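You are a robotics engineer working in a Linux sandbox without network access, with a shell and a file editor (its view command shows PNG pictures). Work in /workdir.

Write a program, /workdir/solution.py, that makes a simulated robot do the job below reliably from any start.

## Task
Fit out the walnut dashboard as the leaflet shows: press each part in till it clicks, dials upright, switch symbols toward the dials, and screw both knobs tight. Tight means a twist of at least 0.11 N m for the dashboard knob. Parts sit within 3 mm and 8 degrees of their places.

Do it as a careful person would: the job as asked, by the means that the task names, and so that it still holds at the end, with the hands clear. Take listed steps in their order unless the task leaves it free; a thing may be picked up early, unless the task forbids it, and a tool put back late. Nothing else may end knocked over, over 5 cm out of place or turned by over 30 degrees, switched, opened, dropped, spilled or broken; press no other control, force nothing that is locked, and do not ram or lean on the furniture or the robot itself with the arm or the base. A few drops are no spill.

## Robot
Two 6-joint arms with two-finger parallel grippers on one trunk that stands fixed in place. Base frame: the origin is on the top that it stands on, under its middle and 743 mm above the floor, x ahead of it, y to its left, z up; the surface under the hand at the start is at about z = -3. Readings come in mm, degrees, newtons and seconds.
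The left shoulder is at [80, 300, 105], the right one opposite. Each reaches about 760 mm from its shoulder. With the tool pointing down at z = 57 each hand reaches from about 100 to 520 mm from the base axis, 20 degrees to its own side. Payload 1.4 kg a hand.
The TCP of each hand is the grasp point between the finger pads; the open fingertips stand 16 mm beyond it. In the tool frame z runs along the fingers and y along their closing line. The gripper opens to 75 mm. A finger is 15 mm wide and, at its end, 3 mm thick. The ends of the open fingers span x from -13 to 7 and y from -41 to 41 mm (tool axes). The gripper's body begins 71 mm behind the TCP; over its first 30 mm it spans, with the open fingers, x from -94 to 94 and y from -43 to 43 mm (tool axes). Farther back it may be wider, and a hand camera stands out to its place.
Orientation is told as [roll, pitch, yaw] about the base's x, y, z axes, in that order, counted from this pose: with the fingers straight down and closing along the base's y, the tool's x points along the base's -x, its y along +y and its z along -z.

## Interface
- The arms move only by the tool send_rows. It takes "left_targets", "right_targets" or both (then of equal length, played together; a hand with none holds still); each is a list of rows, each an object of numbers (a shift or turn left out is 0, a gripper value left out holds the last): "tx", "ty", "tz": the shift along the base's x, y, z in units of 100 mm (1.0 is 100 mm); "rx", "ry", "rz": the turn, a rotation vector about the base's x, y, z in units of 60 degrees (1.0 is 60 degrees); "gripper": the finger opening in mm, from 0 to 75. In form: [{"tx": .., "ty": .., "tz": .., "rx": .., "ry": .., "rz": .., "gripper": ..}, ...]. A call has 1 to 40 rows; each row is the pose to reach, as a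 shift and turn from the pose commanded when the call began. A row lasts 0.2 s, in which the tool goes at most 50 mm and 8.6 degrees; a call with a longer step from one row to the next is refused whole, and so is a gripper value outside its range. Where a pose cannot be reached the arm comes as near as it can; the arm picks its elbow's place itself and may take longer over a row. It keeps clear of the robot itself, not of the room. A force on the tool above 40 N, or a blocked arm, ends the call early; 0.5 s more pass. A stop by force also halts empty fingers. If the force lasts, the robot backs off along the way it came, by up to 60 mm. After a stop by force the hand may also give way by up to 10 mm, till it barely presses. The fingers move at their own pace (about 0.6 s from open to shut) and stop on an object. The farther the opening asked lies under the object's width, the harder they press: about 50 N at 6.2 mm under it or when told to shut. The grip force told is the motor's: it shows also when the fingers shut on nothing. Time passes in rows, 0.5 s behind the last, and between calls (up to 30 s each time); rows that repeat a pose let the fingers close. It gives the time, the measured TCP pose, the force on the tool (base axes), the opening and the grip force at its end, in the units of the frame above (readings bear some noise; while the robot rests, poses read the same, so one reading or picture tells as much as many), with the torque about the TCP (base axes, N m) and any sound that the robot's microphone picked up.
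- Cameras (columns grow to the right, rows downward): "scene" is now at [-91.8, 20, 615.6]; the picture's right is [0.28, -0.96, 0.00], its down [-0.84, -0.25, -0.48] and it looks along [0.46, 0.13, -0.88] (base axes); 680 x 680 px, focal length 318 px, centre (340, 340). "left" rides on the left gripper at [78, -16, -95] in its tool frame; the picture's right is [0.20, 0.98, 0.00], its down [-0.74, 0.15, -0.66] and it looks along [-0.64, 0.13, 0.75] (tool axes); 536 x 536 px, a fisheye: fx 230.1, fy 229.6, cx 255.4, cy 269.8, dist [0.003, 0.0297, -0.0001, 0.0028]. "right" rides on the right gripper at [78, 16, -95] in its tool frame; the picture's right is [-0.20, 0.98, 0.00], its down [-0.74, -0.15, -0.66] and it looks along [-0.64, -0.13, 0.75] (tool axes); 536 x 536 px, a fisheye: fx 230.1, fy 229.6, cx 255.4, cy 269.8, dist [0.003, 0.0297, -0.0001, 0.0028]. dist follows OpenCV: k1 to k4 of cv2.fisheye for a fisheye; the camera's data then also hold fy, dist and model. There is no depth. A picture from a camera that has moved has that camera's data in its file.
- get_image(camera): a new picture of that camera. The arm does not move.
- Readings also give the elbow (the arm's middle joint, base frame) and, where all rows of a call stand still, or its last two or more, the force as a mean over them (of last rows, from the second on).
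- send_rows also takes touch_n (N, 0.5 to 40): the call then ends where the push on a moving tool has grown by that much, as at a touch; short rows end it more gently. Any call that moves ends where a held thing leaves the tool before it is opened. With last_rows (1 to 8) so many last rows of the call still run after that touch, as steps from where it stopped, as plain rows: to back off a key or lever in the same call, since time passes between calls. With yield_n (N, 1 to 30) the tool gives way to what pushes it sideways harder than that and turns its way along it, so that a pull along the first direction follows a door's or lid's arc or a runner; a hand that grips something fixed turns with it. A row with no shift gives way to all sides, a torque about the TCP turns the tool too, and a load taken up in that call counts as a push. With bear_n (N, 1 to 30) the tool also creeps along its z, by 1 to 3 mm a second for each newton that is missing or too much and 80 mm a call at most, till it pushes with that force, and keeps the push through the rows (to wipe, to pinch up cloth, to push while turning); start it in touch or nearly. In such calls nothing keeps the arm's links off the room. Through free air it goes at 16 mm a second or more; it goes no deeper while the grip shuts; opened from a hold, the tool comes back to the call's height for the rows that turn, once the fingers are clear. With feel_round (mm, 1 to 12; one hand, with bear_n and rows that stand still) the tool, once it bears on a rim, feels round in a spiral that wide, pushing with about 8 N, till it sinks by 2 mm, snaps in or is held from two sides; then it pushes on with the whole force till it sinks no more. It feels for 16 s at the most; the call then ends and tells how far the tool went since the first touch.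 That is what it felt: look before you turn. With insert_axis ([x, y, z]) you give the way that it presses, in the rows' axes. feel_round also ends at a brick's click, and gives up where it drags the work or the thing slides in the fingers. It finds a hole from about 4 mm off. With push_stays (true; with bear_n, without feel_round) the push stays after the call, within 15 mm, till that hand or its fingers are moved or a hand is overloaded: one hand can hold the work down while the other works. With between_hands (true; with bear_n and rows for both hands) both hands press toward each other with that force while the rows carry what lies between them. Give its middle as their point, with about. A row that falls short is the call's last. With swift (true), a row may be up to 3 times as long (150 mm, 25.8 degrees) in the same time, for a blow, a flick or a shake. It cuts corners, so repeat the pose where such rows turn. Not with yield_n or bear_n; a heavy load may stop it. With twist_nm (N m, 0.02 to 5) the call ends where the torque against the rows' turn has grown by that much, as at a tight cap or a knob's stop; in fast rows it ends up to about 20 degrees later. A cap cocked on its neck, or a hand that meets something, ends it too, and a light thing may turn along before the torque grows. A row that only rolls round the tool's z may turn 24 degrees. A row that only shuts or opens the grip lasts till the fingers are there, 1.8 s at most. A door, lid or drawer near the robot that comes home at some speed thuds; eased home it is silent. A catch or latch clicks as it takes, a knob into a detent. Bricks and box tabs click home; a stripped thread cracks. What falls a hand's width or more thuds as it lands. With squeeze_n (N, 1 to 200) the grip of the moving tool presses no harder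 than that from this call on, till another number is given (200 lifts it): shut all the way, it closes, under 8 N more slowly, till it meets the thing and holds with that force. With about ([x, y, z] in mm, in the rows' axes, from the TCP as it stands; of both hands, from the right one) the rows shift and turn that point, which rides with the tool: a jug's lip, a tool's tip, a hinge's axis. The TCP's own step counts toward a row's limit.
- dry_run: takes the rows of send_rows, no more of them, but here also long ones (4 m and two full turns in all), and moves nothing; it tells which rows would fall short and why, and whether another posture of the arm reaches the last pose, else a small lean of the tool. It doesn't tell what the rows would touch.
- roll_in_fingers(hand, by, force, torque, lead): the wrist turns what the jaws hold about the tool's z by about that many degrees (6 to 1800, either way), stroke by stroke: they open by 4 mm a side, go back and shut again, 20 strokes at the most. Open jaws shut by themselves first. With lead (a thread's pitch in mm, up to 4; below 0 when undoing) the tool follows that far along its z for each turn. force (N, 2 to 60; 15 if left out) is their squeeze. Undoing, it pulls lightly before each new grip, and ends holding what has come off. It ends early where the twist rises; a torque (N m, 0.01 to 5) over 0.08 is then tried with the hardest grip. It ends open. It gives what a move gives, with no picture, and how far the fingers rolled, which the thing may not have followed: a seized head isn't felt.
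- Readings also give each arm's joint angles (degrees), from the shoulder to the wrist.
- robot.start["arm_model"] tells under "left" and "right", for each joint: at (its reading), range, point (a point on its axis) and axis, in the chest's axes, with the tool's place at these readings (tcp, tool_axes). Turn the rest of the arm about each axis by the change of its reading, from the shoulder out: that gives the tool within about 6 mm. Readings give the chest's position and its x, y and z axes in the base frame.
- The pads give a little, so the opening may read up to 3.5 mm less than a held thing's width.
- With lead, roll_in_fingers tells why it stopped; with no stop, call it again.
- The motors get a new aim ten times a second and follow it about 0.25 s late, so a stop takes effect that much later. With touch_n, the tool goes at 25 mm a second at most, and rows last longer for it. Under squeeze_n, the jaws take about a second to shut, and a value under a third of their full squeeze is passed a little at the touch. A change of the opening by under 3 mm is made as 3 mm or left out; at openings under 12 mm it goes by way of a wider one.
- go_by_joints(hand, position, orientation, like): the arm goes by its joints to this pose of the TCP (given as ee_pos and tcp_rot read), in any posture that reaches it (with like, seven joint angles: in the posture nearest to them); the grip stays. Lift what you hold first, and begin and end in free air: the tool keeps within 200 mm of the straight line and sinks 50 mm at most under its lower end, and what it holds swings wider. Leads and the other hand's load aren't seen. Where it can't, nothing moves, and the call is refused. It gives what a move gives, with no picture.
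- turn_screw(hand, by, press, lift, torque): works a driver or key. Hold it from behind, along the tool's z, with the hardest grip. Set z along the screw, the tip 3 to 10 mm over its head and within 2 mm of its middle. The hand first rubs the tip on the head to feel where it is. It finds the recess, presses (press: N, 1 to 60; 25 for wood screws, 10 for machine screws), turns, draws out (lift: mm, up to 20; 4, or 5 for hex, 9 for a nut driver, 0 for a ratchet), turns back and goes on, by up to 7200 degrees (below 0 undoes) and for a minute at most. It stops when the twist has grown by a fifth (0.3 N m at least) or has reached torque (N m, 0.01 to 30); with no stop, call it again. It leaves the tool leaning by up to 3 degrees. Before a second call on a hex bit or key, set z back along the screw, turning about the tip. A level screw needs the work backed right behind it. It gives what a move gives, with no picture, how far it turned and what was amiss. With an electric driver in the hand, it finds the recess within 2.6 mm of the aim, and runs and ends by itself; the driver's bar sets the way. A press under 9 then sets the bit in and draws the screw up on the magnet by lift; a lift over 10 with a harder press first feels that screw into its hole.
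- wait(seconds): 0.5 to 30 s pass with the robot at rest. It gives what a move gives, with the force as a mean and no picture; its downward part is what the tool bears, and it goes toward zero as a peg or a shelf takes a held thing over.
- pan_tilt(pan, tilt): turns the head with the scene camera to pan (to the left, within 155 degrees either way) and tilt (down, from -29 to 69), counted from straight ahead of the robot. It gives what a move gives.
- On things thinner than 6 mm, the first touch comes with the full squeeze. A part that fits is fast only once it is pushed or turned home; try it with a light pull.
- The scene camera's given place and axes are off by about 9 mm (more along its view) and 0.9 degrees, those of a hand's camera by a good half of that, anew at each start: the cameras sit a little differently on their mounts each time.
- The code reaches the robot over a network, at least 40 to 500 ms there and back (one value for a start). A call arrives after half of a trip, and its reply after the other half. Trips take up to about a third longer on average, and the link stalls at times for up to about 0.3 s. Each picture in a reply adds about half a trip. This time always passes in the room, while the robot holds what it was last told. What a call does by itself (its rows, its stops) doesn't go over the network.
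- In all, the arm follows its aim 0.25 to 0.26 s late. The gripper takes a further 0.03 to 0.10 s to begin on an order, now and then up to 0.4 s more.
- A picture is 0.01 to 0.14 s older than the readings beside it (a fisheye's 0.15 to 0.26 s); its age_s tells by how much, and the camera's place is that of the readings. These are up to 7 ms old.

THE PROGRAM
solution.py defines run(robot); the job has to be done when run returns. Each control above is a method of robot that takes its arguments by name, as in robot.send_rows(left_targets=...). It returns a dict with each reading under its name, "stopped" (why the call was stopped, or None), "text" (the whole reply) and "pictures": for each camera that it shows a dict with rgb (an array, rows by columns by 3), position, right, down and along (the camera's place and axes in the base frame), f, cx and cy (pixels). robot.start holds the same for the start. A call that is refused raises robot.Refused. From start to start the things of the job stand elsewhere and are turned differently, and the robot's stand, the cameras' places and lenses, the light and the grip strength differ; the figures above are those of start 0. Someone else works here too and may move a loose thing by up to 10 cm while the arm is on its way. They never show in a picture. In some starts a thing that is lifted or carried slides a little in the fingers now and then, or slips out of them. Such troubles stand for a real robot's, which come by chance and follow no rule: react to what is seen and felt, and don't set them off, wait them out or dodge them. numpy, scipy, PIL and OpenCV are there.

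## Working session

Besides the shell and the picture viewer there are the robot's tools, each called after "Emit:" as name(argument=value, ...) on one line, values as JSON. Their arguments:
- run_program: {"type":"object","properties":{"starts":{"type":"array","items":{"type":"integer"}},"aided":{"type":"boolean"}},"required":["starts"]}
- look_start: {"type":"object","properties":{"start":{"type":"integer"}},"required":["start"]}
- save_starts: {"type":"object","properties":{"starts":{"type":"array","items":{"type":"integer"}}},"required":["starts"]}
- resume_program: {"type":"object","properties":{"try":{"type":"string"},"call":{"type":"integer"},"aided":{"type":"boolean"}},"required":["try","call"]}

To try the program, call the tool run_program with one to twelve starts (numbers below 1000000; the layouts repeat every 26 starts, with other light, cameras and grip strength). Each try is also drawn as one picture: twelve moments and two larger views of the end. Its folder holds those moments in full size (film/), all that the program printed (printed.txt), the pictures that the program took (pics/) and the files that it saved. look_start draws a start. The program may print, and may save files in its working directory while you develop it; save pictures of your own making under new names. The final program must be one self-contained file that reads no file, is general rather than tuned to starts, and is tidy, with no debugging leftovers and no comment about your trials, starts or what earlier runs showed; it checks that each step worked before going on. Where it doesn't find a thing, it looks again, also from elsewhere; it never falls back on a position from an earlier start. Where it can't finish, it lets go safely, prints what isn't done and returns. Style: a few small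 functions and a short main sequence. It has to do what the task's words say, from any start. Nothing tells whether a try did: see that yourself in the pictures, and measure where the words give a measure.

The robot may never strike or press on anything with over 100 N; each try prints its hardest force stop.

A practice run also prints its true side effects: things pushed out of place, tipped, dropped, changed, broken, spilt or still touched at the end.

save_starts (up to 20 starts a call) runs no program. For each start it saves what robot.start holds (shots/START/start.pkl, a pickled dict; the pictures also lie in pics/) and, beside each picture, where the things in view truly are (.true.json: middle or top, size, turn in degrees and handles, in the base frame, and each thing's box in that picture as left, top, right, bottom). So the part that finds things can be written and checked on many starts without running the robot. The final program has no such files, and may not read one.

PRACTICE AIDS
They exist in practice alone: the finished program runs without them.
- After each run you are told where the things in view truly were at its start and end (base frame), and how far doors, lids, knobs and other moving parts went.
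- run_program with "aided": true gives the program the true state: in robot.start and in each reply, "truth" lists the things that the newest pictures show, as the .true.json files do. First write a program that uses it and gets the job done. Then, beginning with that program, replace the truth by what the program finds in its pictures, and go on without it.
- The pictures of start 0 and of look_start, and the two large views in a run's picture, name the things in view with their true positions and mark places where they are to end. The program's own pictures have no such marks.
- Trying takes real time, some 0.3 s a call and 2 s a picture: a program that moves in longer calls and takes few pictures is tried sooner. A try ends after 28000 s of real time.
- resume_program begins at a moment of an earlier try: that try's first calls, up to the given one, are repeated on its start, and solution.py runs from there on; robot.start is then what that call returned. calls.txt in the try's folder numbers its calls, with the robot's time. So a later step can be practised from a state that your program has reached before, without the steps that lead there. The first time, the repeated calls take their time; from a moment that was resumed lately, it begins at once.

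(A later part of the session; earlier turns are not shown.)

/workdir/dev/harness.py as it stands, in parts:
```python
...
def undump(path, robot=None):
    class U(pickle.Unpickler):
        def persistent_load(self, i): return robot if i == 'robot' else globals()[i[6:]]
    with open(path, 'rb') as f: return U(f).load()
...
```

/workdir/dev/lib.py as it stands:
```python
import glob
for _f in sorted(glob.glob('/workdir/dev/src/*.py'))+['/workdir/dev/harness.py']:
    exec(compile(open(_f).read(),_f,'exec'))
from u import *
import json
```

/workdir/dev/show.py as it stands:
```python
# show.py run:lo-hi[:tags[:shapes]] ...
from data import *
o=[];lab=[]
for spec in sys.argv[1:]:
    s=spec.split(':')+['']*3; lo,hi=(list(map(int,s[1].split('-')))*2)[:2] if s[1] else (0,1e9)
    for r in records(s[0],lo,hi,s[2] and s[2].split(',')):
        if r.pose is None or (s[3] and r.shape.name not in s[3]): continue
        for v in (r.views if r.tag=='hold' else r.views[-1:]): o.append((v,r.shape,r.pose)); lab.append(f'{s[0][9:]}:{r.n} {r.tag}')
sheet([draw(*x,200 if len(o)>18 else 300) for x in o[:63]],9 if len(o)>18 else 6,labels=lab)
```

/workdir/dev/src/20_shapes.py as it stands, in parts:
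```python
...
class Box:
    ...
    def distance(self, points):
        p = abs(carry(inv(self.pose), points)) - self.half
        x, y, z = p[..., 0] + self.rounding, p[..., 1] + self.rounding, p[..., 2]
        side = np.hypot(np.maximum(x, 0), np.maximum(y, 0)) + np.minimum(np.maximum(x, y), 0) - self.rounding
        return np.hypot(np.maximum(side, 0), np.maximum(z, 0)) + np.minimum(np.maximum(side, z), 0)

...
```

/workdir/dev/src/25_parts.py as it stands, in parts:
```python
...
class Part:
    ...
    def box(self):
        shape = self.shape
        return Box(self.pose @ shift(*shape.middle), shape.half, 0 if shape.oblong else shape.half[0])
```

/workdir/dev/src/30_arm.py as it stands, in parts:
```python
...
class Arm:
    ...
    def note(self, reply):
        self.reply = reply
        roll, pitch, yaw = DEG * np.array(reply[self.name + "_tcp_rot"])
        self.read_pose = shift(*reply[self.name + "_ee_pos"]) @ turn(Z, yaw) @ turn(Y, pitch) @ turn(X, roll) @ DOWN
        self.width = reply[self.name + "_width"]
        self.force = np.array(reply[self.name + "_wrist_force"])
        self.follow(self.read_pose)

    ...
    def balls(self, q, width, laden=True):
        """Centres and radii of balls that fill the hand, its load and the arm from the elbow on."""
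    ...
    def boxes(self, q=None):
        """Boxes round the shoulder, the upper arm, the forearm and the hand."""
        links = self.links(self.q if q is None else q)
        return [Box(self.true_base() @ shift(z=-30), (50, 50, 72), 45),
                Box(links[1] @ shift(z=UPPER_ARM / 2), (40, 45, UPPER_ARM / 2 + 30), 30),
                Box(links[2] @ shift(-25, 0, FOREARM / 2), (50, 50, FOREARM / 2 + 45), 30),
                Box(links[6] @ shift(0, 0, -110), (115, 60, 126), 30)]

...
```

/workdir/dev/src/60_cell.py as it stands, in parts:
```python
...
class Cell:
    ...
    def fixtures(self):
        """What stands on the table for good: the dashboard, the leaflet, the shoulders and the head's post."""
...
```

View /workdir/v/a.png

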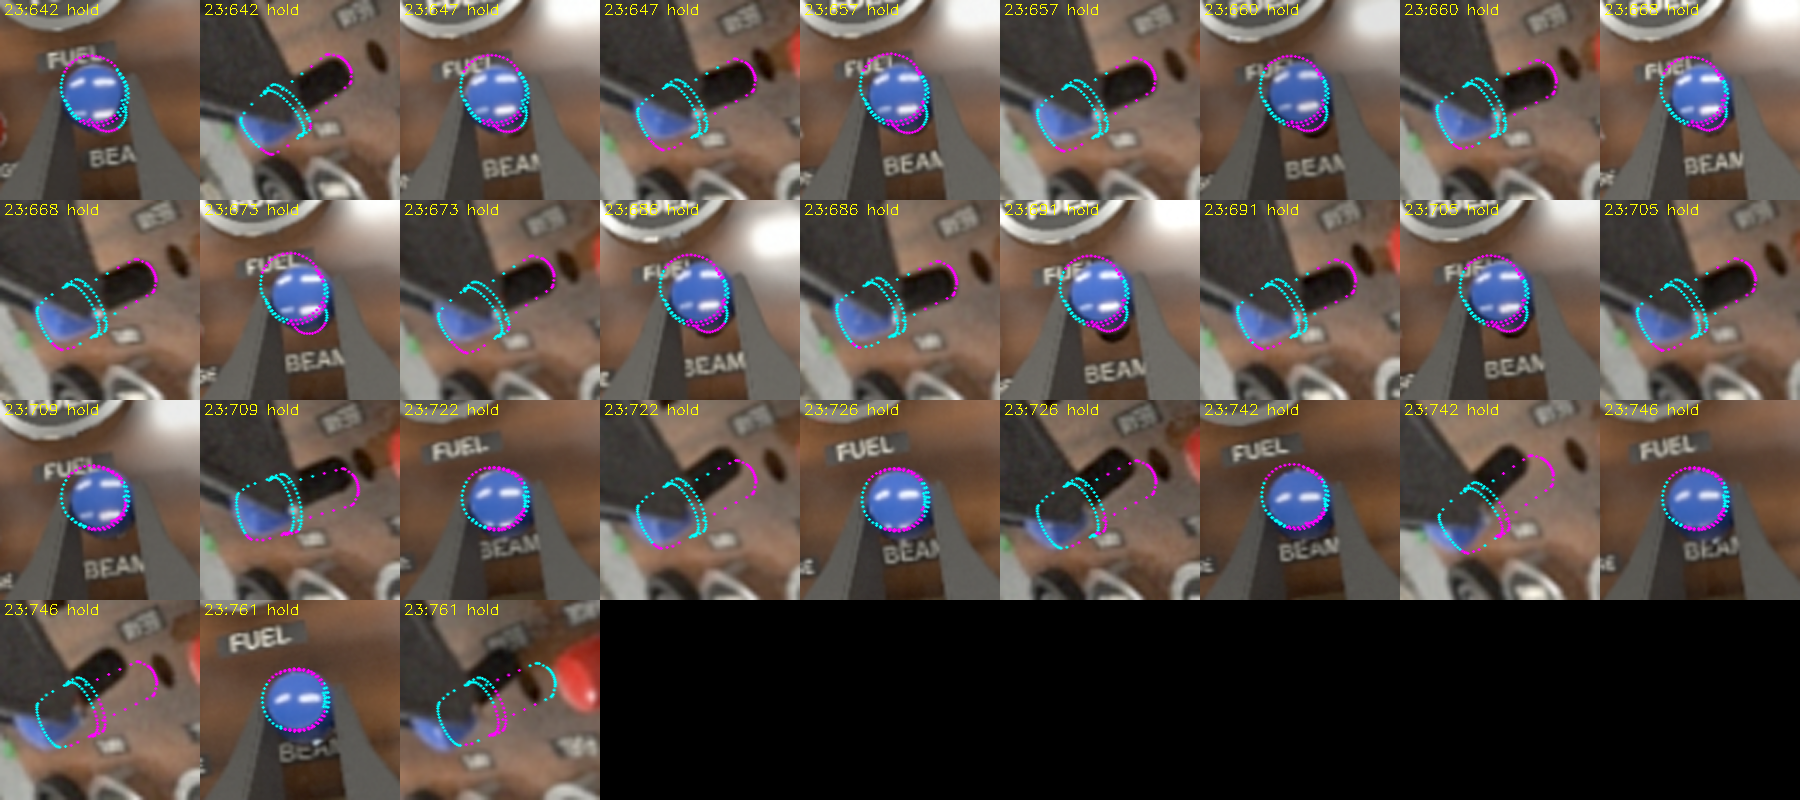

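```bash
cd /workdir/runs; awk '$1>=1290 && $1<=1480' 016_start20/trace.txt | grep -v register | cut -c1-210 | uniq -f1 | head -50; echo ......; awk '$1>=1700' 016_start20/trace.txt | grep -v -E "register|stops so far" | cut -c1-170 | tail -75 | head -70
```

```text
1290 before chrome lighter 0.51 [38.8 -448.3 8.2] tilt 83 moved [1.9 -3.4 0.1] [-0. 0. -0.3]
1298 before chrome lighter 0.40 [39. -448.3 8.2] tilt 83 moved [2.1 -3.3 0.1] [-0. 0. -0.4]
1301 ! send_rows stopped in row 2 (right hand): the force on the tool passed its limit at 45 N (the readings are from after the stop); the commanded pose is now the measured one stops so far: 1, the hardest at 
1302 ! send_rows None stops so far: 1, the hardest at 45 N
1302 grip chrome lighter [0.8 -18.8 -20.5] 14.80 26.60
1303 ! send_rows None stops so far: 1, the hardest at 45 N
1304 SETBACK chrome lighter the fingers missed it
1305 ! go_by_joints None stops so far: 1, the hardest at 45 N
1306 ! send_rows None stops so far: 1, the hardest at 45 N
1307 inspect chrome lighter 0.56 [53.1 -418.4 8.1] tilt 83
1308 ! send_rows None stops so far: 1, the hardest at 45 N
1309 inspect chrome lighter 0.45 [63.1 -402.3 8.1] tilt 83
1309 plan chrome lighter right 4.81 26.60 -39 44 [119.8 46.7 16.4] tilt 0
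1310 ! send_rows None stops so far: 1, the hardest at 45 N
1312 before chrome lighter 0.49 [63. -400.7 8.2] tilt 83 moved [-0. 1.6 0. ] [-0. 0. -0.1]
1313 ! send_rows None stops so far: 1, the hardest at 45 N
1317 ! send_rows stopped in row 3 (right hand): the force on the tool passed its limit at 40 N (the readings are from after the stop); the commanded pose is now the measured one stops so far: 2, the hardest at 
1318 ! send_rows None stops so far: 2, the hardest at 45 N
1320 before chrome lighter 0.44 [63. -400.6 8.2] tilt 83 moved [-0.1 1.7 0. ] [0. -0. -0.1]
1321 ! send_rows None stops so far: 2, the hardest at 45 N
1328 grip chrome lighter [0.4 -2.3 -5.1] 41.80 26.60
1329 ! send_rows None stops so far: 2, the hardest at 45 N
1330 SETBACK chrome lighter the fingers missed it
1331 ! go_by_joints None stops so far: 2, the hardest at 45 N
1332 ! send_rows None stops so far: 2, the hardest at 45 N
1333 inspect chrome lighter 0.45 [81.1 -420.2 8.1] tilt 83
1334 ! send_rows None stops so far: 2, the hardest at 45 N
1335 inspect chrome lighter 0.41 [79.6 -446.6 8.1] tilt 83
1335 plan chrome lighter right 8.84 41.70 6 6 [155.9 103.2 8.1] tilt 83
1336 ! send_rows None stops so far: 2, the hardest at 45 N
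1338 before chrome lighter 0.33 [76. -445.6 8.5] tilt 83 moved [-3.7 0.9 0.3] [0. 0. 0.3]
1339 ! send_rows None stops so far: 2, the hardest at 45 N
1346 before chrome lighter 0.29 [75.6 -445.7 8.5] tilt 83 moved [-4. 0.9 0.4] [0. 0. 0.3]
1347 ! send_rows None right hand out of reach, approached as far as the arm can: row 1 (row 1: the arm would meet the robot's body; short by 7.0 mm and 1.0 degrees) stops so far: 2, the hardest at 45 N
1348 ! send_rows None right hand out of reach, approached as far as the arm can: row 1 (row 1: the arm would meet the robot's body; short by 4.0 mm and 0.0 degrees) stops so far: 2, the hardest at 45 N
1352 ! send_rows None right hand out of reach, approached as far as the arm can: row 1 (row 1: the arm would meet the robot's body; short by 5.0 mm and 0.0 degrees) stops so far: 2, the hardest at 45 N
1353 ! send_rows None right hand out of reach, approached as far as the arm can: row 1 (row 1: the arm would meet the robot's body; short by 4.0 mm and 0.0 degrees) stops so far: 2, the hardest at 45 N
1354 ! send_rows stopped in row 1 (right hand): the held thing left the tool; the commanded pose is now the measured one stops so far: 2, the hardest at 45 N stopped in row 1 (right hand): the held thing left t
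1354 grip chrome lighter [-0.1 2.8 -6.9] 0.00 41.70
1355 ! send_rows None stops so far: 2, the hardest at 45 N
1356 SETBACK chrome lighter the fingers missed it
1357 ! go_by_joints None stops so far: 2, the hardest at 45 N
1358 ! send_rows None stops so far: 2, the hardest at 45 N
1359 inspect chrome lighter 0.52 [77.6 -447. 8.1] tilt 83
1360 ! send_rows None stops so far: 2, the hardest at 45 N
1361 inspect chrome lighter 0.50 [70.8 -432.5 8.1] tilt 83
1361 plan chrome lighter right 9.89 26.60 2 2 [139.4 89.9 8.1] tilt 83
1362 ! send_rows None right hand out of reach, approached as far as the arm can: row 9 (row 9: the arm would meet the robot's body; short by 4.0 mm and 3.0 degrees) stops so far: 2, the hardest at 45 N
1362 SETBACK chrome lighter the arm was stopped on its way
1363 ! go_by_joints None stops so far: 2, the hardest at 45 N
......
1711 tighten [0. 0.1 0.1 0.3 0.5 0.1 0.3 0.3 0.6 0. -0.3 0.4 0.4 0.5 0.5]
1711 stroke 465 155 0.05 27.00 [-0.9 -0. 24.4]
1715 stroke 620 155 0.00 27.00 [2.1 -0.7 23.3]
1733 tighten [0. -0.2 0. -0.1 -0.1 -0.2 0.2 0.1 0.5 0.7 0.4 0.4 0. 0.2 0.2]
1733 stroke 775 155 0.02 26.70 [-0.5 -0.3 23.6]
1737 stroke 930 155 0.02 27.00 [2.1 -0.8 23.1]
1754 tighten [0. 0. 0.1 0.3 0.1 0.6 0.3 0.4 0.1 0.1 0.2 0.2 0.4 0.3 -0.1]
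1754 stroke 1085 155 -0.01 26.70 [-0.5 -0.1 22.5]
1758 stroke 1240 155 0.01 26.70 [2.1 -0.6 21.7]
1775 tighten [0. 0.3 0.5 0.6 0.7 0.6 0.5 0.6 0.4 0.3 0.3 1. 0.2 0.5 0.4]
1775 stroke 1395 155 0.04 27.00 [-0.7 -0.3 21.8]
1779 stroke 1550 155 0.02 27.00 [3. -1.5 21.2]
1796 tighten [0. 0.3 0.3 -0.1 0.1 0.1 0. -0.1 0.2 0.3 0.6 0.3 0.4 0.4 0. ]
1796 stroke 1705 155 0.00 26.70 [-0.4 -0.4 21.7]
1801 stroke 1860 155 -0.01 26.70 [2.5 -0.8 19.6]
1818 tighten [0. 0.3 0.2 0.3 0.2 0.4 0.4 0.5 0.5 0.3 0.2 0.8 -0.1 0.9 0.2]
1818 stroke 2015 155 0.02 26.70 [-0.4 -0.7 20.4]
1822 stroke 2170 155 -0.05 27.00 [2.2 -1. 19.3]
1840 tighten [0. 0.1 -0.1 0.3 0.1 0.6 0. 0.3 0.4 -0.2 0.1 0. 0. 0.3 0.3]
1840 stroke 2325 155 0.03 27.00 [-0.2 -0.8 19.3]
1844 stroke 2480 155 -0.03 26.70 [2. -0.5 17.9]
1862 tighten [0. 0.3 0.9 0.2 0.2 0.4 0.1 -0.3 0.3 0.3 0. 0.7 0.3 0.7 0.8]
1862 stroke 2635 155 0.08 26.70 [-0.2 -0.9 18.5]
1866 stroke 2790 155 0.01 27.00 [2.2 -0.8 16.4]
1883 tighten [0. 0.4 0.4 0.2 0.3 0. 0.6 0.2 0.2 0.2 0.3 0.5 0.4 0.3 0.4]
1883 stroke 2945 155 0.04 27.00 [-1. -0.3 17.7]
1887 stroke 3100 155 -0.03 26.70 [1.6 -0.5 16.1]
1904 tighten [0. -0.2 0.1 0.3 0.9 0.2 0. 0.2 0.1 0.2 0.1 0.4 0.1 0.5 0.3]
1904 stroke 3255 155 0.03 26.40 [-0.1 -1. 16.8]
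1908 stroke 3410 155 0.00 27.00 [3.4 -1.1 16. ]
1927 tighten [0. 0.4 0.5 0.3 0.5 0.5 0.5 0.8 0.5 0.2 0.3 0.3 0.1 0.5 0.7]
1927 stroke 3565 155 0.07 27.00 [-0.8 -0.4 15.3]
1929 SETBACK black knob it did not draw tight
1933 inspect black knob 0.00 [239.6 -27.9 8.4] tilt 0
1936 inspect black knob 0.00 [239.6 -27.9 8.4] tilt 0
1936 SETBACK black knob it is not where it was seen
1972 survey ['black knob']
1972 SETBACK black knob it was not found
2004 survey ['black knob']
2004 SETBACK black knob it was not found
2039 survey []
2041 inspect black knob 0.34 [79.3 364.9 9.3] tilt 90
2043 inspect black knob 0.10 [67.2 353.7 9.3] tilt 90
2043 SETBACK black knob it is not where it was seen
2080 survey ['black knob']
2080 SETBACK black knob it was not found
```

```bash
cd /workdir/runs; awk '$1>=1440 && $1<=1700' 016_start20/trace.txt | grep -v -E "register|None stops so far" | cut -c1-170 | grep -E "====|stroke|tighten|!|peck|caught|dipped|plan" | head -60; cd ../dev; python - <<'E' 2>&1 | tail -30
from data import *
import pickle
log=undump('../runs/016_start20/state.pkl')
print(type(log), len(log))
E
cat m7.py; cat path.py
```

```text
1441 peck chrome lighter 0 [-0.1 -0. -0. ] -9.95 [0.3 -0.4 -10. ]
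1443 dipped -0.16 -0.01 -9.55
1456 ! send_rows None heard: snap stops so far: 2, the hardest at 45 N
1457 ==== black knob
1459 plan black knob right 0.85 27.60 12 12 [272.1 50.8 80.4] tilt 0
1500 peck black knob 0 [0.5 0. -1.9] -2.89 [0.2 -0.2 -2.7]
1503 caught black knob 1.71
1505 dipped -0.20 0.55 -2.54
1510 stroke 0 155 0.02 26.70 [-0.4 0.8 24.7]
1515 stroke 155 155 0.06 27.00 [0.2 0.4 22.5]
1521 stroke 310 155 0.02 27.00 [0.7 0.5 22.8]
1531 stroke 465 155 0.04 27.00 [0.5 0.5 24.4]
1539 stroke 620 155 0.04 27.00 [0.3 0.9 22.6]
1545 stroke 775 155 0.05 26.70 [-0.6 1.3 21.2]
1550 stroke 930 155 0.06 26.70 [-0. 0.8 21.6]
1555 stroke 1085 155 0.03 26.70 [0.7 0.6 20.3]
1561 stroke 1240 155 0.04 27.00 [-0.1 1.3 19.3]
1568 stroke 1395 155 0.08 27.00 [0. 1. 21.1]
1574 stroke 1550 155 0.08 27.00 [-0.4 1. 19. ]
1579 stroke 1705 155 0.05 26.70 [-0.1 1.1 19.3]
1584 stroke 1860 155 0.04 26.70 [-0.4 1.3 17.5]
1590 ! send_rows stopped in row 31 (right hand): the torque grew by the amount asked; the commanded pose is now the measured one stops so far: 2, the hardest at 45 N stop
1590 stroke 2015 155 -0.04 26.70 [0. 0.9 18. ]
1607 tighten [0. 0.8 1.6 1.6 1.7 2.3 1.5 2. 1.8 2.3 2. 2. 2.1 2.9 3.4]
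1607 stroke 2170 155 0.34 26.70 [-1.2 -0.3 19.2]
1611 ! send_rows stopped in row 2 (right hand): the torque grew by the amount asked; the commanded pose is now the measured one stops so far: 2, the hardest at 45 N stopp
1611 stroke 2325 155 -0.10 27.00 [-0.5 -1. 18.3]
1620 tighten [0. 0.8 1.3 1.4 1.8 3.5 5.2]
1622 ==== black knob
1626 plan black knob right 0.34 27.60 16 16 [266.6 -0.9 80.4] tilt 0
1661 peck black knob 0 [-0.2 -0.7 -0.8] -2.81 [-0.6 0.2 -2.2]
1664 caught black knob 1.85
1666 dipped 0.00 0.18 -2.46
1671 ! send_rows stopped in row 32 (right hand): the torque grew by the amount asked; the commanded pose is now the measured one stops so far: 2, the hardest at 45 N stop
1671 stroke 0 155 -0.01 26.40 [2.3 -0.5 25.6]
1689 tighten [0. 0.1 0.6 0.6 0.5 -0.1 0.3 0.5 0.3 0.4 0.5 0.1 0.1 0.4 -0.5]
1689 stroke 155 155 -0.05 27.00 [-0.3 -0.9 25.1]
1693 ! send_rows stopped in row 33 (right hand): the torque grew by the amount asked; the commanded pose is now the measured one stops so far: 2, the hardest at 45 N stop
1693 stroke 310 155 0.00 26.70 [2.5 -0.6 24.9]
<class 'tuple'> 2
real_run = run


def run(robot):
    robot = Spy(robot)
    try:
        real_run(robot)
    finally:
        dump((CELL[0] if CELL else None, robot.log), 'state.pkl')
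        print('calls', robot.n, 'pictures', robot.pics, 'cpu', int(time.process_time()), 't', robot.log[-1][3].get('t'))
# path.py run arm lo hi : true pinch path
from data import *
cell,log=undump(f'/workdir/runs/{sys.argv[1]}/state.pkl'); a=[x for x in cell.arms if x.name==sys.argv[2]][0]; lo,hi=map(int,sys.argv[3:5]); P0=None; off=np.array([0,0,float(sys.argv[5]) if len(sys.argv)>5 else 0])
for n,name,k,r in log[lo-8:hi]:
    if name!='get_image': a.note(r)
    if n<lo: continue
    if name!='send_rows' or a.name+'_targets' not in k: print(n,name); continue
    T=a.tool(); P0=T if P0 is None else P0; row=k[a.name+'_targets'][-1]
    print(n,len(k[a.name+'_targets']),'cmd',(100*np.array([row[x] for x in('tx','ty','tz')])).round(1),(60*np.array([row[x] for x in('rx','ry','rz')])).round(1),'at',(carry(T,PINCH+off)-carry(P0,PINCH+off)).round(1),(rotvec(T,P0)/DEG).round(1),'F',a.force,r[a.name+'_wrist_torque'][2],a.width)
print(P0[:3].round(2).tolist())
```

```bash
cd /workdir/dev; python show.py 016_start20:1280-1440:inspect,before:lighter 2>&1 | tail -3
```

```text
(no output)
```

View /workdir/v/a.png

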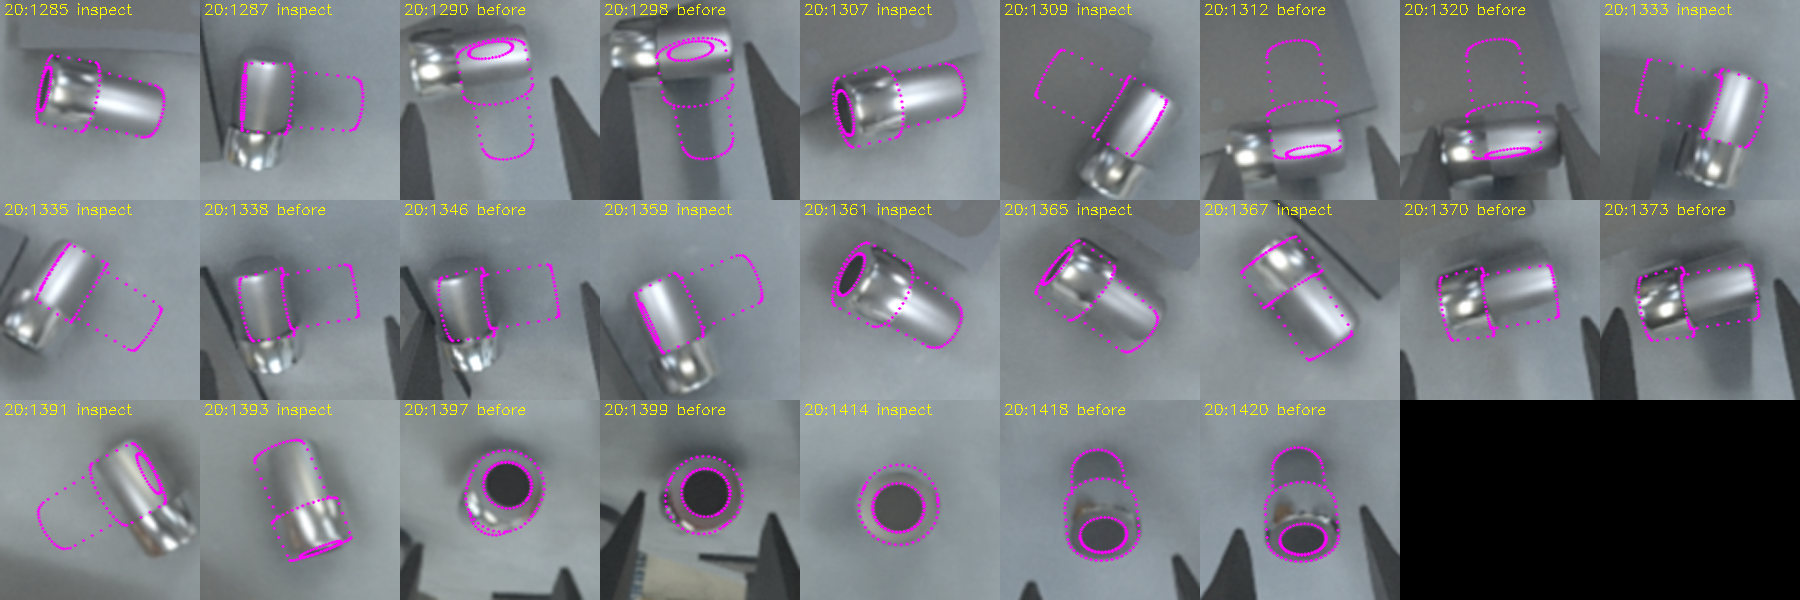

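```bash
cd /workdir/dev; python path.py 016_start20 right 1667 1673; python path.py 016_start20 right 1690 1695; python path.py 016_start20 right 1507 1511;  python - <<'E' 2>&1 | tail -30
from data import *
cell,log=undump('../runs/016_start20/state.pkl')
for n in (1670,1671,1692,1693,1509,1510):
    r=log[n-1][3]; print(n,r['right_joint angles'],r['right_wrist_torque'],r['right_wrist_force'],r['left_joint angles'])
print(log[1670][3]['text'][-900:])
a=cell.arms[1]; a.note(log[1670][3]); l=cell.arms[0]; l.note(log[1670][3])
c,r=a.balls(a.q,27,False)
for i,b in enumerate(l.boxes()): print(i,(b.distance(c)-r).min())
for p in cell.parts:
    if p.pose is not None: print(p.name,round((p.box().distance(c)-r).min(),1),end='; ')
print([round((b.distance(c)-r).min()) for b in cell.fixtures()])
E
```

```text
1667 3 cmd [0. 0. 0.] [0. 0. 0.] at [0. 0. 0.] [0. 0. 0.] F [ 0.  -0.5  0.3] 0.0 44.1
1668 19 cmd [ 2.  -3.9 -1.3] [-0.7 -3.3 79.9] at [-1.8 -1.9  0.6] [ 0.3  0.2 80.2] F [-1.4 -1.8 -0.9] 0.0 44.1
1669 3 cmd [ 1.1  0.7 -0.3] [-0.  -0.1 -0.2] at [-1.1 -1.1  0.3] [ 0.3  0.2 80.3] F [-0.4  0.5  0.3] -0.01 44.1
1670 3 cmd [0. 0. 0.] [0. 0. 0.] at [-1.3 -1.8  0.1] [ 0.3  0.3 80.4] F [-0.6 -0.9  0.4] -0.01 26.4
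1671 34 cmd [-1.8  4.2 -3.7] [   1.5    6.7 -154.9] at [ 1.9 -1.5 -0.1] [  0.7  -0.5 -64.4] F [0.2 1.4 1. ] -0.01 26.4
1672 3 cmd [0. 0. 0.] [0. 0. 0.] at [ 1.9 -1.6 -0.3] [  0.7  -0.5 -64.4] F [-0.5 -0.2  0. ] -0.03 43.5
1673 31 cmd [ 0.6 -4.6 -0.7] [ -2.3  -6.3 144.3] at [-1.4 -2.  -0.1] [ 0.1  0.2 79.6] F [-1.4 -0.8 -1. ] -0.01 43.5
[[-0.57, -0.81, 0.16, 265.64], [-0.77, 0.59, 0.23, -1.18], [-0.28, 0.0, -0.96, 104.32]]
1690 3 cmd [0. 0. 0.] [0. 0. 0.] at [0. 0. 0.] [0. 0. 0.] F [-0.2 -1.   0.1] 0.01 44.1
1691 6 cmd [ 0.5  1.2 -0.2] [-0.1 -0.9 16.4] at [ 0.8  1.  -0.1] [ 0.  -0.2 15.9] F [-0.3 -1.3 -0.7] -0.05 44.1
1692 3 cmd [0. 0. 0.] [0. 0. 0.] at [-0.8  0.4  0.5] [ 0.   0.2 16.1] F [ 0.5 -0.2  1. ] 0.01 26.7
1693 34 cmd [-1.7  4.3 -3.8] [   1.5    6.7 -154.9] at [2.7 0.5 0.2] [   0.4   -0.2 -130.7] F [ 0.   0.6 -0.3] 0.0 26.7
1694 3 cmd [0. 0. 0.] [0. 0. 0.] at [2.4 0.7 0.1] [   0.3   -0.2 -131.2] F [-0.1 -0.8  0.5] 0.0 43.8
1695 32 cmd [ 0.2 -4.2 -0.9] [ -2.   -6.5 147.5] at [-0.8  0.7  0. ] [ 0.  -0.3 16. ] F [-0.1 -0.6 -0.5] 0.01 43.8
[[0.44, -0.89, -0.14, 267.58], [-0.85, -0.46, 0.25, -3.43], [-0.28, 0.01, -0.96, 103.37]]
1507 19 cmd [ 1.3 -1.1 -0.8] [-0.5 -3.6 80. ] at [0. 0. 0.] [0. 0. 0.] F [-0.6 -0.8  0.8] -0.02 43.8
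1508 3 cmd [-1.4  0.2 -0.7] [-0.1  0.1  0.2] at [-0.7  0.3 -1.2] [-0.1  0.1  0. ] F [1.4 0.2 0.1] -0.02 43.8
1509 3 cmd [0. 0. 0.] [0. 0. 0.] at [-1.7 -0.8 -1.5] [-0.6  0.5  0.3] F [0.5 0.9 1.2] 0.02 26.7
1510 33 cmd [-0.5  3.4 -3.7] [   1.1    7.1 -154.8] at [-2.1  0.9 -1.9] [   0.7    0.7 -154.1] F [0.8 2.3 2.7] 0.02 26.7
1511 3 cmd [0. 0. 0.] [0. 0. 0.] at [-2.1  0.9 -2.7] [   0.7    0.7 -154.2] F [-0.4 -1.7  0.7] 0.02 43.8
[[0.67, -0.73, -0.16, 275.32], [-0.71, -0.69, 0.17, 49.17], [-0.24, 0.0, -0.97, 105.29]]
1693 [55.7, 17.7, 0.0, 87.5, 65.8, 104.6, 70.0] [-0.05, 0.0, 0.0] [0.0, 0.6, -0.3] [96.0, -44.0, 0.0, 139.4, 45.9, 118.4, -69.9]
1509 [58.5, 31.1, 0.0, 68.1, 75.5, 75.7, -72.9] [0.04, -0.01, 0.02] [0.5, 0.9, 1.2] [101.9, -42.0, 0.0, 148.8, 50.6, 132.1, -59.2]
1510 [58.1, 30.0, 0.0, 70.0, 74.1, 102.5, 80.4] [-0.02, -0.01, 0.02] [0.8, 2.3, 2.7] [101.9, -42.0, 0.0, 148.8, 50.6, 132.1, -59.2]
ee_pos: [152.4, 85.3, 166.9]
left_tcp_rot: [46.7, 6.8, -153.0]
left_wrist_force: [0.7, 1.4, -2.9]
left_wrist_torque: [-0.04, -0.05, 0.02]
left_width: 74.8
left_grip_force: 0.1
left_joint angles: [95.9, -44.0, 0.0, 139.4, 44.8, 117.6, -70.3]
left_elbow: [77.0, 462.9, 295.0]
right_ee_pos: [272.8, 9.8, 106.0]
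right_tcp_rot: [3.8, -17.0, -13.3]
right_wrist_force: [0.2, 1.4, 1.0]
right_wrist_torque: [0.07, -0.13, -0.01]
right_width: 26.4
right_grip_force: 23.5
right_joint angles: [55.8, 17.3, 0.0, 88.0, 64.9, 104.4, 67.3]
right_elbow: [115.2, -218.9, 356.9]
right joints allow a turn about the tool's z of: [50.0, -190.0]
chest position: [0.0, -0.2, 105.1]
chest axes: [[1.0, 0.0, 0.0], [0.0, 1.0, 0.0], [0.0, 0.0, 1.0]]
head pan, tilt: [-16.8, 65.5]
stops so far: 2, the hardest at 45 N
stopped in row 32 (right hand): the torque grew by the amount asked; the commanded pose is now the measured one
0 207.3898747853886
1 195.67478518093318
2 174.73120540478664
3 -22.78636561849291
yellow dial 65.1; blue dial 100.6; green dial 155.1; red dial 216.9; black vent 64.7; black vent 285.3; green lamp 78.2; red lamp 124.0; blue lamp 170.9; white switch 21.5; blue switch 69.5; red switch 117.8; green switch 165.1; yellow switch 210.9; chrome lighter 289.9; black knob 18.5; wooden block 429.7; [20, 80, 244, 207, 192, 156, 131, 240, 254, 27, 8]
```

```bash
cd /workdir/runs; awk '$1>=280 && $1<=720' 016_start21/trace.txt | grep -E "====|peck|plan|grip|!|dipped|watch|sink" | cut -c1-170 | head -40;  awk '$1>=1530 && $1<=1580' 016_start21/trace.txt | grep -v register | cut -c1-170; echo; grep -A22 "==== blue dial" 016_start19/trace.txt | grep -v register | cut -c1-170; cd ../dev; cat data.py
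```

```text
299 peck green dial 0 [10.4 -13.6 -7.5] 10.48 [-10.4 13.6 10.5]
348 peck green dial 0 [10.3 -13.6 -7.7] 10.65 [-10.3 13.6 10.7]
397 peck green dial 1 [10.9 -13.9 -7.6] 10.57 [-11. 13.9 10.6]
446 peck green dial 2 [9.6 -13.2 -7.6] 10.56 [-9.6 13.2 10.6]
495 peck green dial 3 [10.9 -15. -7.5] 10.44 [-11.2 14.8 10.4]
544 peck green dial 4 [10.5 -11.9 -7.5] 10.51 [-10.5 11.9 10.5]
587 peck green dial 5 [11.9 -15.2 -7.6] 10.55 [-11.9 15.2 10.6]
636 peck green dial 6 [4.3 -6.1 -7.1] 10.09 [-4.3 6.1 10.1]
685 peck green dial 7 [7.4 -9.7 -7.1] 10.15 [-7.4 9.7 10.1]
705 peck green dial 8 [-0.3 0.1 0.3] -9.31 [0.6 -1.7 -9.3]
707 dipped -0.44 0.03 -9.72
715 sink green dial 22 22 -0.15
1530 hold green switch 0.82 [251.9 -249.8 90.4] tilt 8 moved [0.2 0.3 -0.3] [-0. 8. 0.]
1542 peck green switch 0 [0.1 0.4 0.1] -2.07 [-0.9 -0.6 -1.3]
1545 hold green switch 0.72 [252. -247.6 94.4] tilt 7 moved [-0.4 -0.3 -0. ] [-0. -7. 0.]
1548 hold green switch 0.74 [252.7 -250.9 92.4] tilt 7 moved [1. 0.4 -0.9] [-0.1 6.9 0. ]
1555 peck green switch 0 [0.3 0.1 -0.4] -1.48 [0.4 -0.2 -1.3]
1558 hold green switch 0.69 [252.2 -248.6 94.5] tilt 2 moved [-0.4 0.2 0.2] [-0.1 -1.7 0.1]
1562 hold green switch 0.74 [251.5 -248. 91. ] tilt 0 moved [0.3 -0.1 -0. ] [0. -0.3 -0. ]
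1574 peck green switch 1 [-0.8 -0.4 -0.3] -9.17 [0.3 -0.5 -9.2]
1576 hold green switch 0.89 [252.4 -248.7 76. ] tilt 0 moved [-0. -0.1 -0.1] [0. -0.1 -0. ]
1576 dipped 0.07 -0.12 -8.89
1580 sink green switch 14 13 -0.06

146 ==== blue dial
148 inspect blue dial 0.55 [500.1 340.2 16.1] tilt 0
148 facing blue dial 1.20 [500.1 340.2 16.1] tilt 0
150 inspect blue dial 0.41 [494.9 339.6 16.1] tilt 0
150 facing blue dial 0.91 [494.9 339.6 16.1] tilt 0
150 plan blue dial left 0.41 57.20 16 16 [370. 71.3 54.1] tilt 0
153 before blue dial 0.80 [494.7 339.6 16.4] tilt 0 moved [-0.2 -0.1 0.3] [0. 0. -0.]
155 before blue dial 0.80 [494.8 339.7 16.4] tilt 0 moved [-0.1 0.1 0.3] [0. 0. -0.]
158 grip blue dial [-0.5 0.3 0.7] 56.90 57.20
162 watch 103 0.87 [-17. -218.3 121.9] 0.84
166 hold blue dial 0.79 [370. 70.7 96.6] tilt 1 moved [0.1 -0.2 0.9] [-0. 0.7 0. ]
170 hold blue dial 0.79 [370.1 71.6 92.7] tilt 0 moved [-0. -0. -0.] [-0. 0. 0.]
181 peck blue dial 0 [-0.3 0.1 -0.5] -9.66 [0.4 -0.3 -9.7]
183 hold blue dial 0.70 [369.7 71. 78.7] tilt 1 moved [0.4 -0.1 -0.3] [0.1 0.8 -0. ]
183 dipped 0.26 -0.05 -9.47
190 sink blue dial 22 22 -0.79
204 ! send_rows None heard: snap
from lib import *
def load(name,robot=None):
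    cell,V,log,start=undump(f'/workdir/runs/{name}/state.pkl',robot)
    for a in cell.arms: a.held=None
    if name.startswith('007'):
        adjust(cell)
        for a in cell.arms:
            cell.sightings[a]=[]
            for v in V[a.name]: v.place(); sight_labels(cell,v,True)
        adjust(cell); cell.leaflet = cell.panel @ shift(0, 203, -PANEL_HEIGHT)
        for v in V['survey']: v.screens=v.screens[:-3]+cell.screens()
    for k in V:
        for v in V[k]: v.place()
    spots=cell.bench(30).reshape(-1,3)
    for arm in cell.arms: arm.grey=np.median(np.vstack([sample(v.rgb,v.project(spots[v.shows(spots)])) for v in V['survey'] if v.arm is arm]),0).astype(np.float32)
    T={}
    for l in log:
        for t in l[3].get('truth') or []: T[(t['name'],*t['centre'])]=t
    return cell,V,list(T.values())
NAMES={'oil':(DIAL,'yellow'),'water':(DIAL,'blue'),'fuel':(DIAL,'green'),'amps':(DIAL,'red'),'air':(VENT,'black'),'lights':(SWITCH,'white'),'wipers':(SWITCH,'blue'),'hazard':(SWITCH,'red'),'fan':(SWITCH,'green'),'fog':(SWITCH,'yellow'),'green':(LAMP,'green'),'red':(LAMP,'red'),'blue':(LAMP,'blue'),'cigar':(LIGHTER,'chrome'),'drilled':(BLOCK,'wooden')}
def kind(t): return (KNOB,'black') if 'knob' in t['name'] else NAMES.get(t['name'].split()[0])
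def draw(v,shape,pose,size=240,h=None,g=.75):
    c=v.project(carry(pose,shape.middle)); h=h or int(1.25*norm(shape.half)*235/norm(v.camera[:3,3]-carry(pose,shape.middle)))+4
    m=cv2.resize(cv2.getRectSubPix(v.rgb,(2*h,2*h),tuple(map(float,c))),(size,size),interpolation=cv2.INTER_CUBIC); m=(255*(m/255)**g).astype(np.uint8)
    e=shape.aspect(carry(inv(pose),v.camera[:3,3]))[0]; P=carry(pose,shape.edges[e])
    for p,ok in zip(v.project(P),v.shows(P)): cv2.circle(m,(((p-c)*size/2/h+size/2-.5)*8).astype(int).tolist(),7,(255,0,255) if ok else (0,255,255),-1,cv2.LINE_AA,3)
    return m
def cell_of(run,n=0):
    F=sorted(glob.glob(f'/workdir/runs/{run}/c[0-9]*.pkl')); f=[x for x in F if int(x[-8:-4])<=n] or F[:1]
    return undump(f[-1]) if f else undump(f'/workdir/runs/{run}/state.pkl')[0]
def records(run,lo=0,hi=1e9,tags=None):
    cell=cell_of(run,9999); A={a.name:a for a in cell.arms}
    for f in sorted(glob.glob(f'/workdir/runs/{run}/tr/*.pkl')):
        n,tag=os.path.basename(f)[:-4].split('_')
        if not lo<=int(n)<=hi or (tags and tag not in tags): continue
        n,tag,shape,colour,pose,VV,keep,truth=undump(f); V=[]
        for d in VV: v=View.__new__(View); v.__dict__.update(d); v.arm=A[d['arm']]; V.append(v)
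        yield types.SimpleNamespace(run=run,n=n,tag=tag,shape=shape,colour=colour,pose=pose,views=V,keep=keep,truth=truth)
def surveyed(n):
    """a fresh cell with the surveyed state of an old run"""
    from fake import Fake
    old,V=undump(glob.glob(f'/workdir/dev/S_0*_start{n}.pkl')[0])
    cell=Cell(Spy(Fake(n))); cell.panel,cell.leaflet=old.panel,old.leaflet
    for a,b in zip(cell.arms,old.arms): a.errors=b.errors; a.grey=b.grey
    cell.parts=[Part(*j) for j in JOBS]+[Part(BLOCK,'wooden')]
    for p,o in zip(cell.parts,old.parts): p.pose=o.pose
    return cell,V
def boxes_on(v,boxes,c,h,size):
    px=v.project(c); m=cv2.resize(cv2.getRectSubPix(v.rgb,(2*h,2*h),tuple(map(float,px))),(size,size),interpolation=cv2.INTER_CUBIC); m=(255*(m/255)**.7).astype(np.uint8)
    for b in boxes:
        C=grid(*[(-1,1)]*3)
        for i,j in itertools.combinations(range(8),2):
            if abs(C[i]-C[j]).sum()==2: cv2.polylines(m,[(((v.project(carry(b.pose,np.linspace(C[i],C[j],30)*b.half))-px)*size/2/h+size/2)*8).astype(np.int32)],False,(255,0,255),1,cv2.LINE_AA,3)
    return m
```

```bash
cd /workdir/runs; grep -A16 "==== green dial" 016_start21/trace.txt | cut -c1-170; cd ../dev; python path.py 016_start21 right 250 262 | cut -c1-160; python path.py 016_start21 left 250 262 2>&1 | tail -15| cut -c1-160; python show.py 016_start19:146-183 016_start21:240-270:hold 2>&1 | tail -3
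```

```text
225 ==== green dial
228 inspect green dial 0.60 [417.3 269.8 16.4] tilt 0
228 facing green dial 1.20 [417.3 269.8 16.4] tilt 0
228 plan green dial left 1.06 57.20 40 40 [357.9 -231.9 54.4] tilt 0
231 before green dial 0.76 [417.4 269.4 16.8] tilt 0 moved [0.1 -0.4 0.4] [0. 0. 0.]
234 before green dial 0.78 [417.2 269.5 16.9] tilt 0 moved [-0.1 -0.3 0.5] [0. 0. 0.]
240 grip green dial [0.4 -0.7 0.7] 57.00 57.20
249 watch 52 1.08 [-212. -115.5 140.5] 0.86
252 register left 7 [-2.4 -0. 0.3 -0. -0.1 -1. ]
253 register right 5 [-0.1 -0. 0.4 0.2 -0.2 0.2]
253 hold green dial 0.81 [347.6 -218.8 99.4] tilt 1 moved [-0.2 0.3 0.8] [0.1 -0.7 -0.1]
261 register left 7 [-2.4 -0.1 0.3 0.3 0.2 -0.9]
262 register right 5 [-0.1 0. 0.3 0.2 -0. 0.1]
262 hold green dial 0.83 [347.7 -218.8 99.3] tilt 1 moved [0. 0.1 0.1] [0.1 -0. -0.1]
299 peck green dial 0 [10.4 -13.6 -7.5] 10.48 [-10.4 13.6 10.5]
301 register left 7 [-2.4 -0.1 0.4 0. -0.2 -1.2]
302 register right 5 [-0.2 -0. 0.4 0.4 -0.1 0.1]
250 11 cmd [ -9.7  81.2 -69. ] [36.1  6.6 31.2] at [0. 0. 0.] [0. 0. 0.] F [-0.2  1.2 -0.7] -0.01 75.0
251 get_image
252 get_image
253 get_image
254 send_rows
255 send_rows
256 send_rows
257 send_rows
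258 send_rows
259 send_rows
260 send_rows
261 get_image
262 get_image
[[-0.87, -0.06, 0.49, 257.39], [0.23, 0.83, 0.51, -314.08], [-0.44, 0.55, -0.71, 172.94]]
250 send_rows
251 get_image
252 get_image
253 get_image
254 3 cmd [0. 0. 0.] [0. 0. 0.] at [0. 0. 0.] [0. 0. 0.] F [ 0.7 -0.1 -0.7] 0.01 57.0
255 3 cmd [0. 0. 0.] [0. 0. 0.] at [0. 0. 0.] [0. 0. 0.] F [ 0.8 -0.8 -0.5] -0.02 57.0
256 3 cmd [0. 0. 0.] [0. 0. 0.] at [0. 0. 0.] [0. 0. 0.] F [ 0.2 -0.8 -0.4] -0.02 57.0
257 3 cmd [0. 0. 0.] [0. 0. 0.] at [ 0. -0. -0.] [ 0. -0. -0.] F [ 0.1 -0.5 -0.1] -0.01 57.0
258 3 cmd [0. 0. 0.] [0. 0. 0.] at [ 0. -0. -0.] [ 0. -0. -0.] F [ 0.7 -1.  -1.4] 0.04 57.0
259 3 cmd [0. 0. 0.] [0. 0. 0.] at [ 0. -0. -0.] [ 0. -0. -0.] F [-0.3 -0.7 -0.7] -0.02 57.0
260 3 cmd [0. 0. 0.] [0. 0. 0.] at [ 0. -0. -0.] [ 0. -0. -0.] F [-0.3 -0.5 -1. ] 0.0 57.0
261 get_image
262 get_image
[[-0.42, 0.84, 0.34, 346.41], [0.66, 0.54, -0.52, -213.49], [-0.62, 0.01, -0.78, 125.35]]
```

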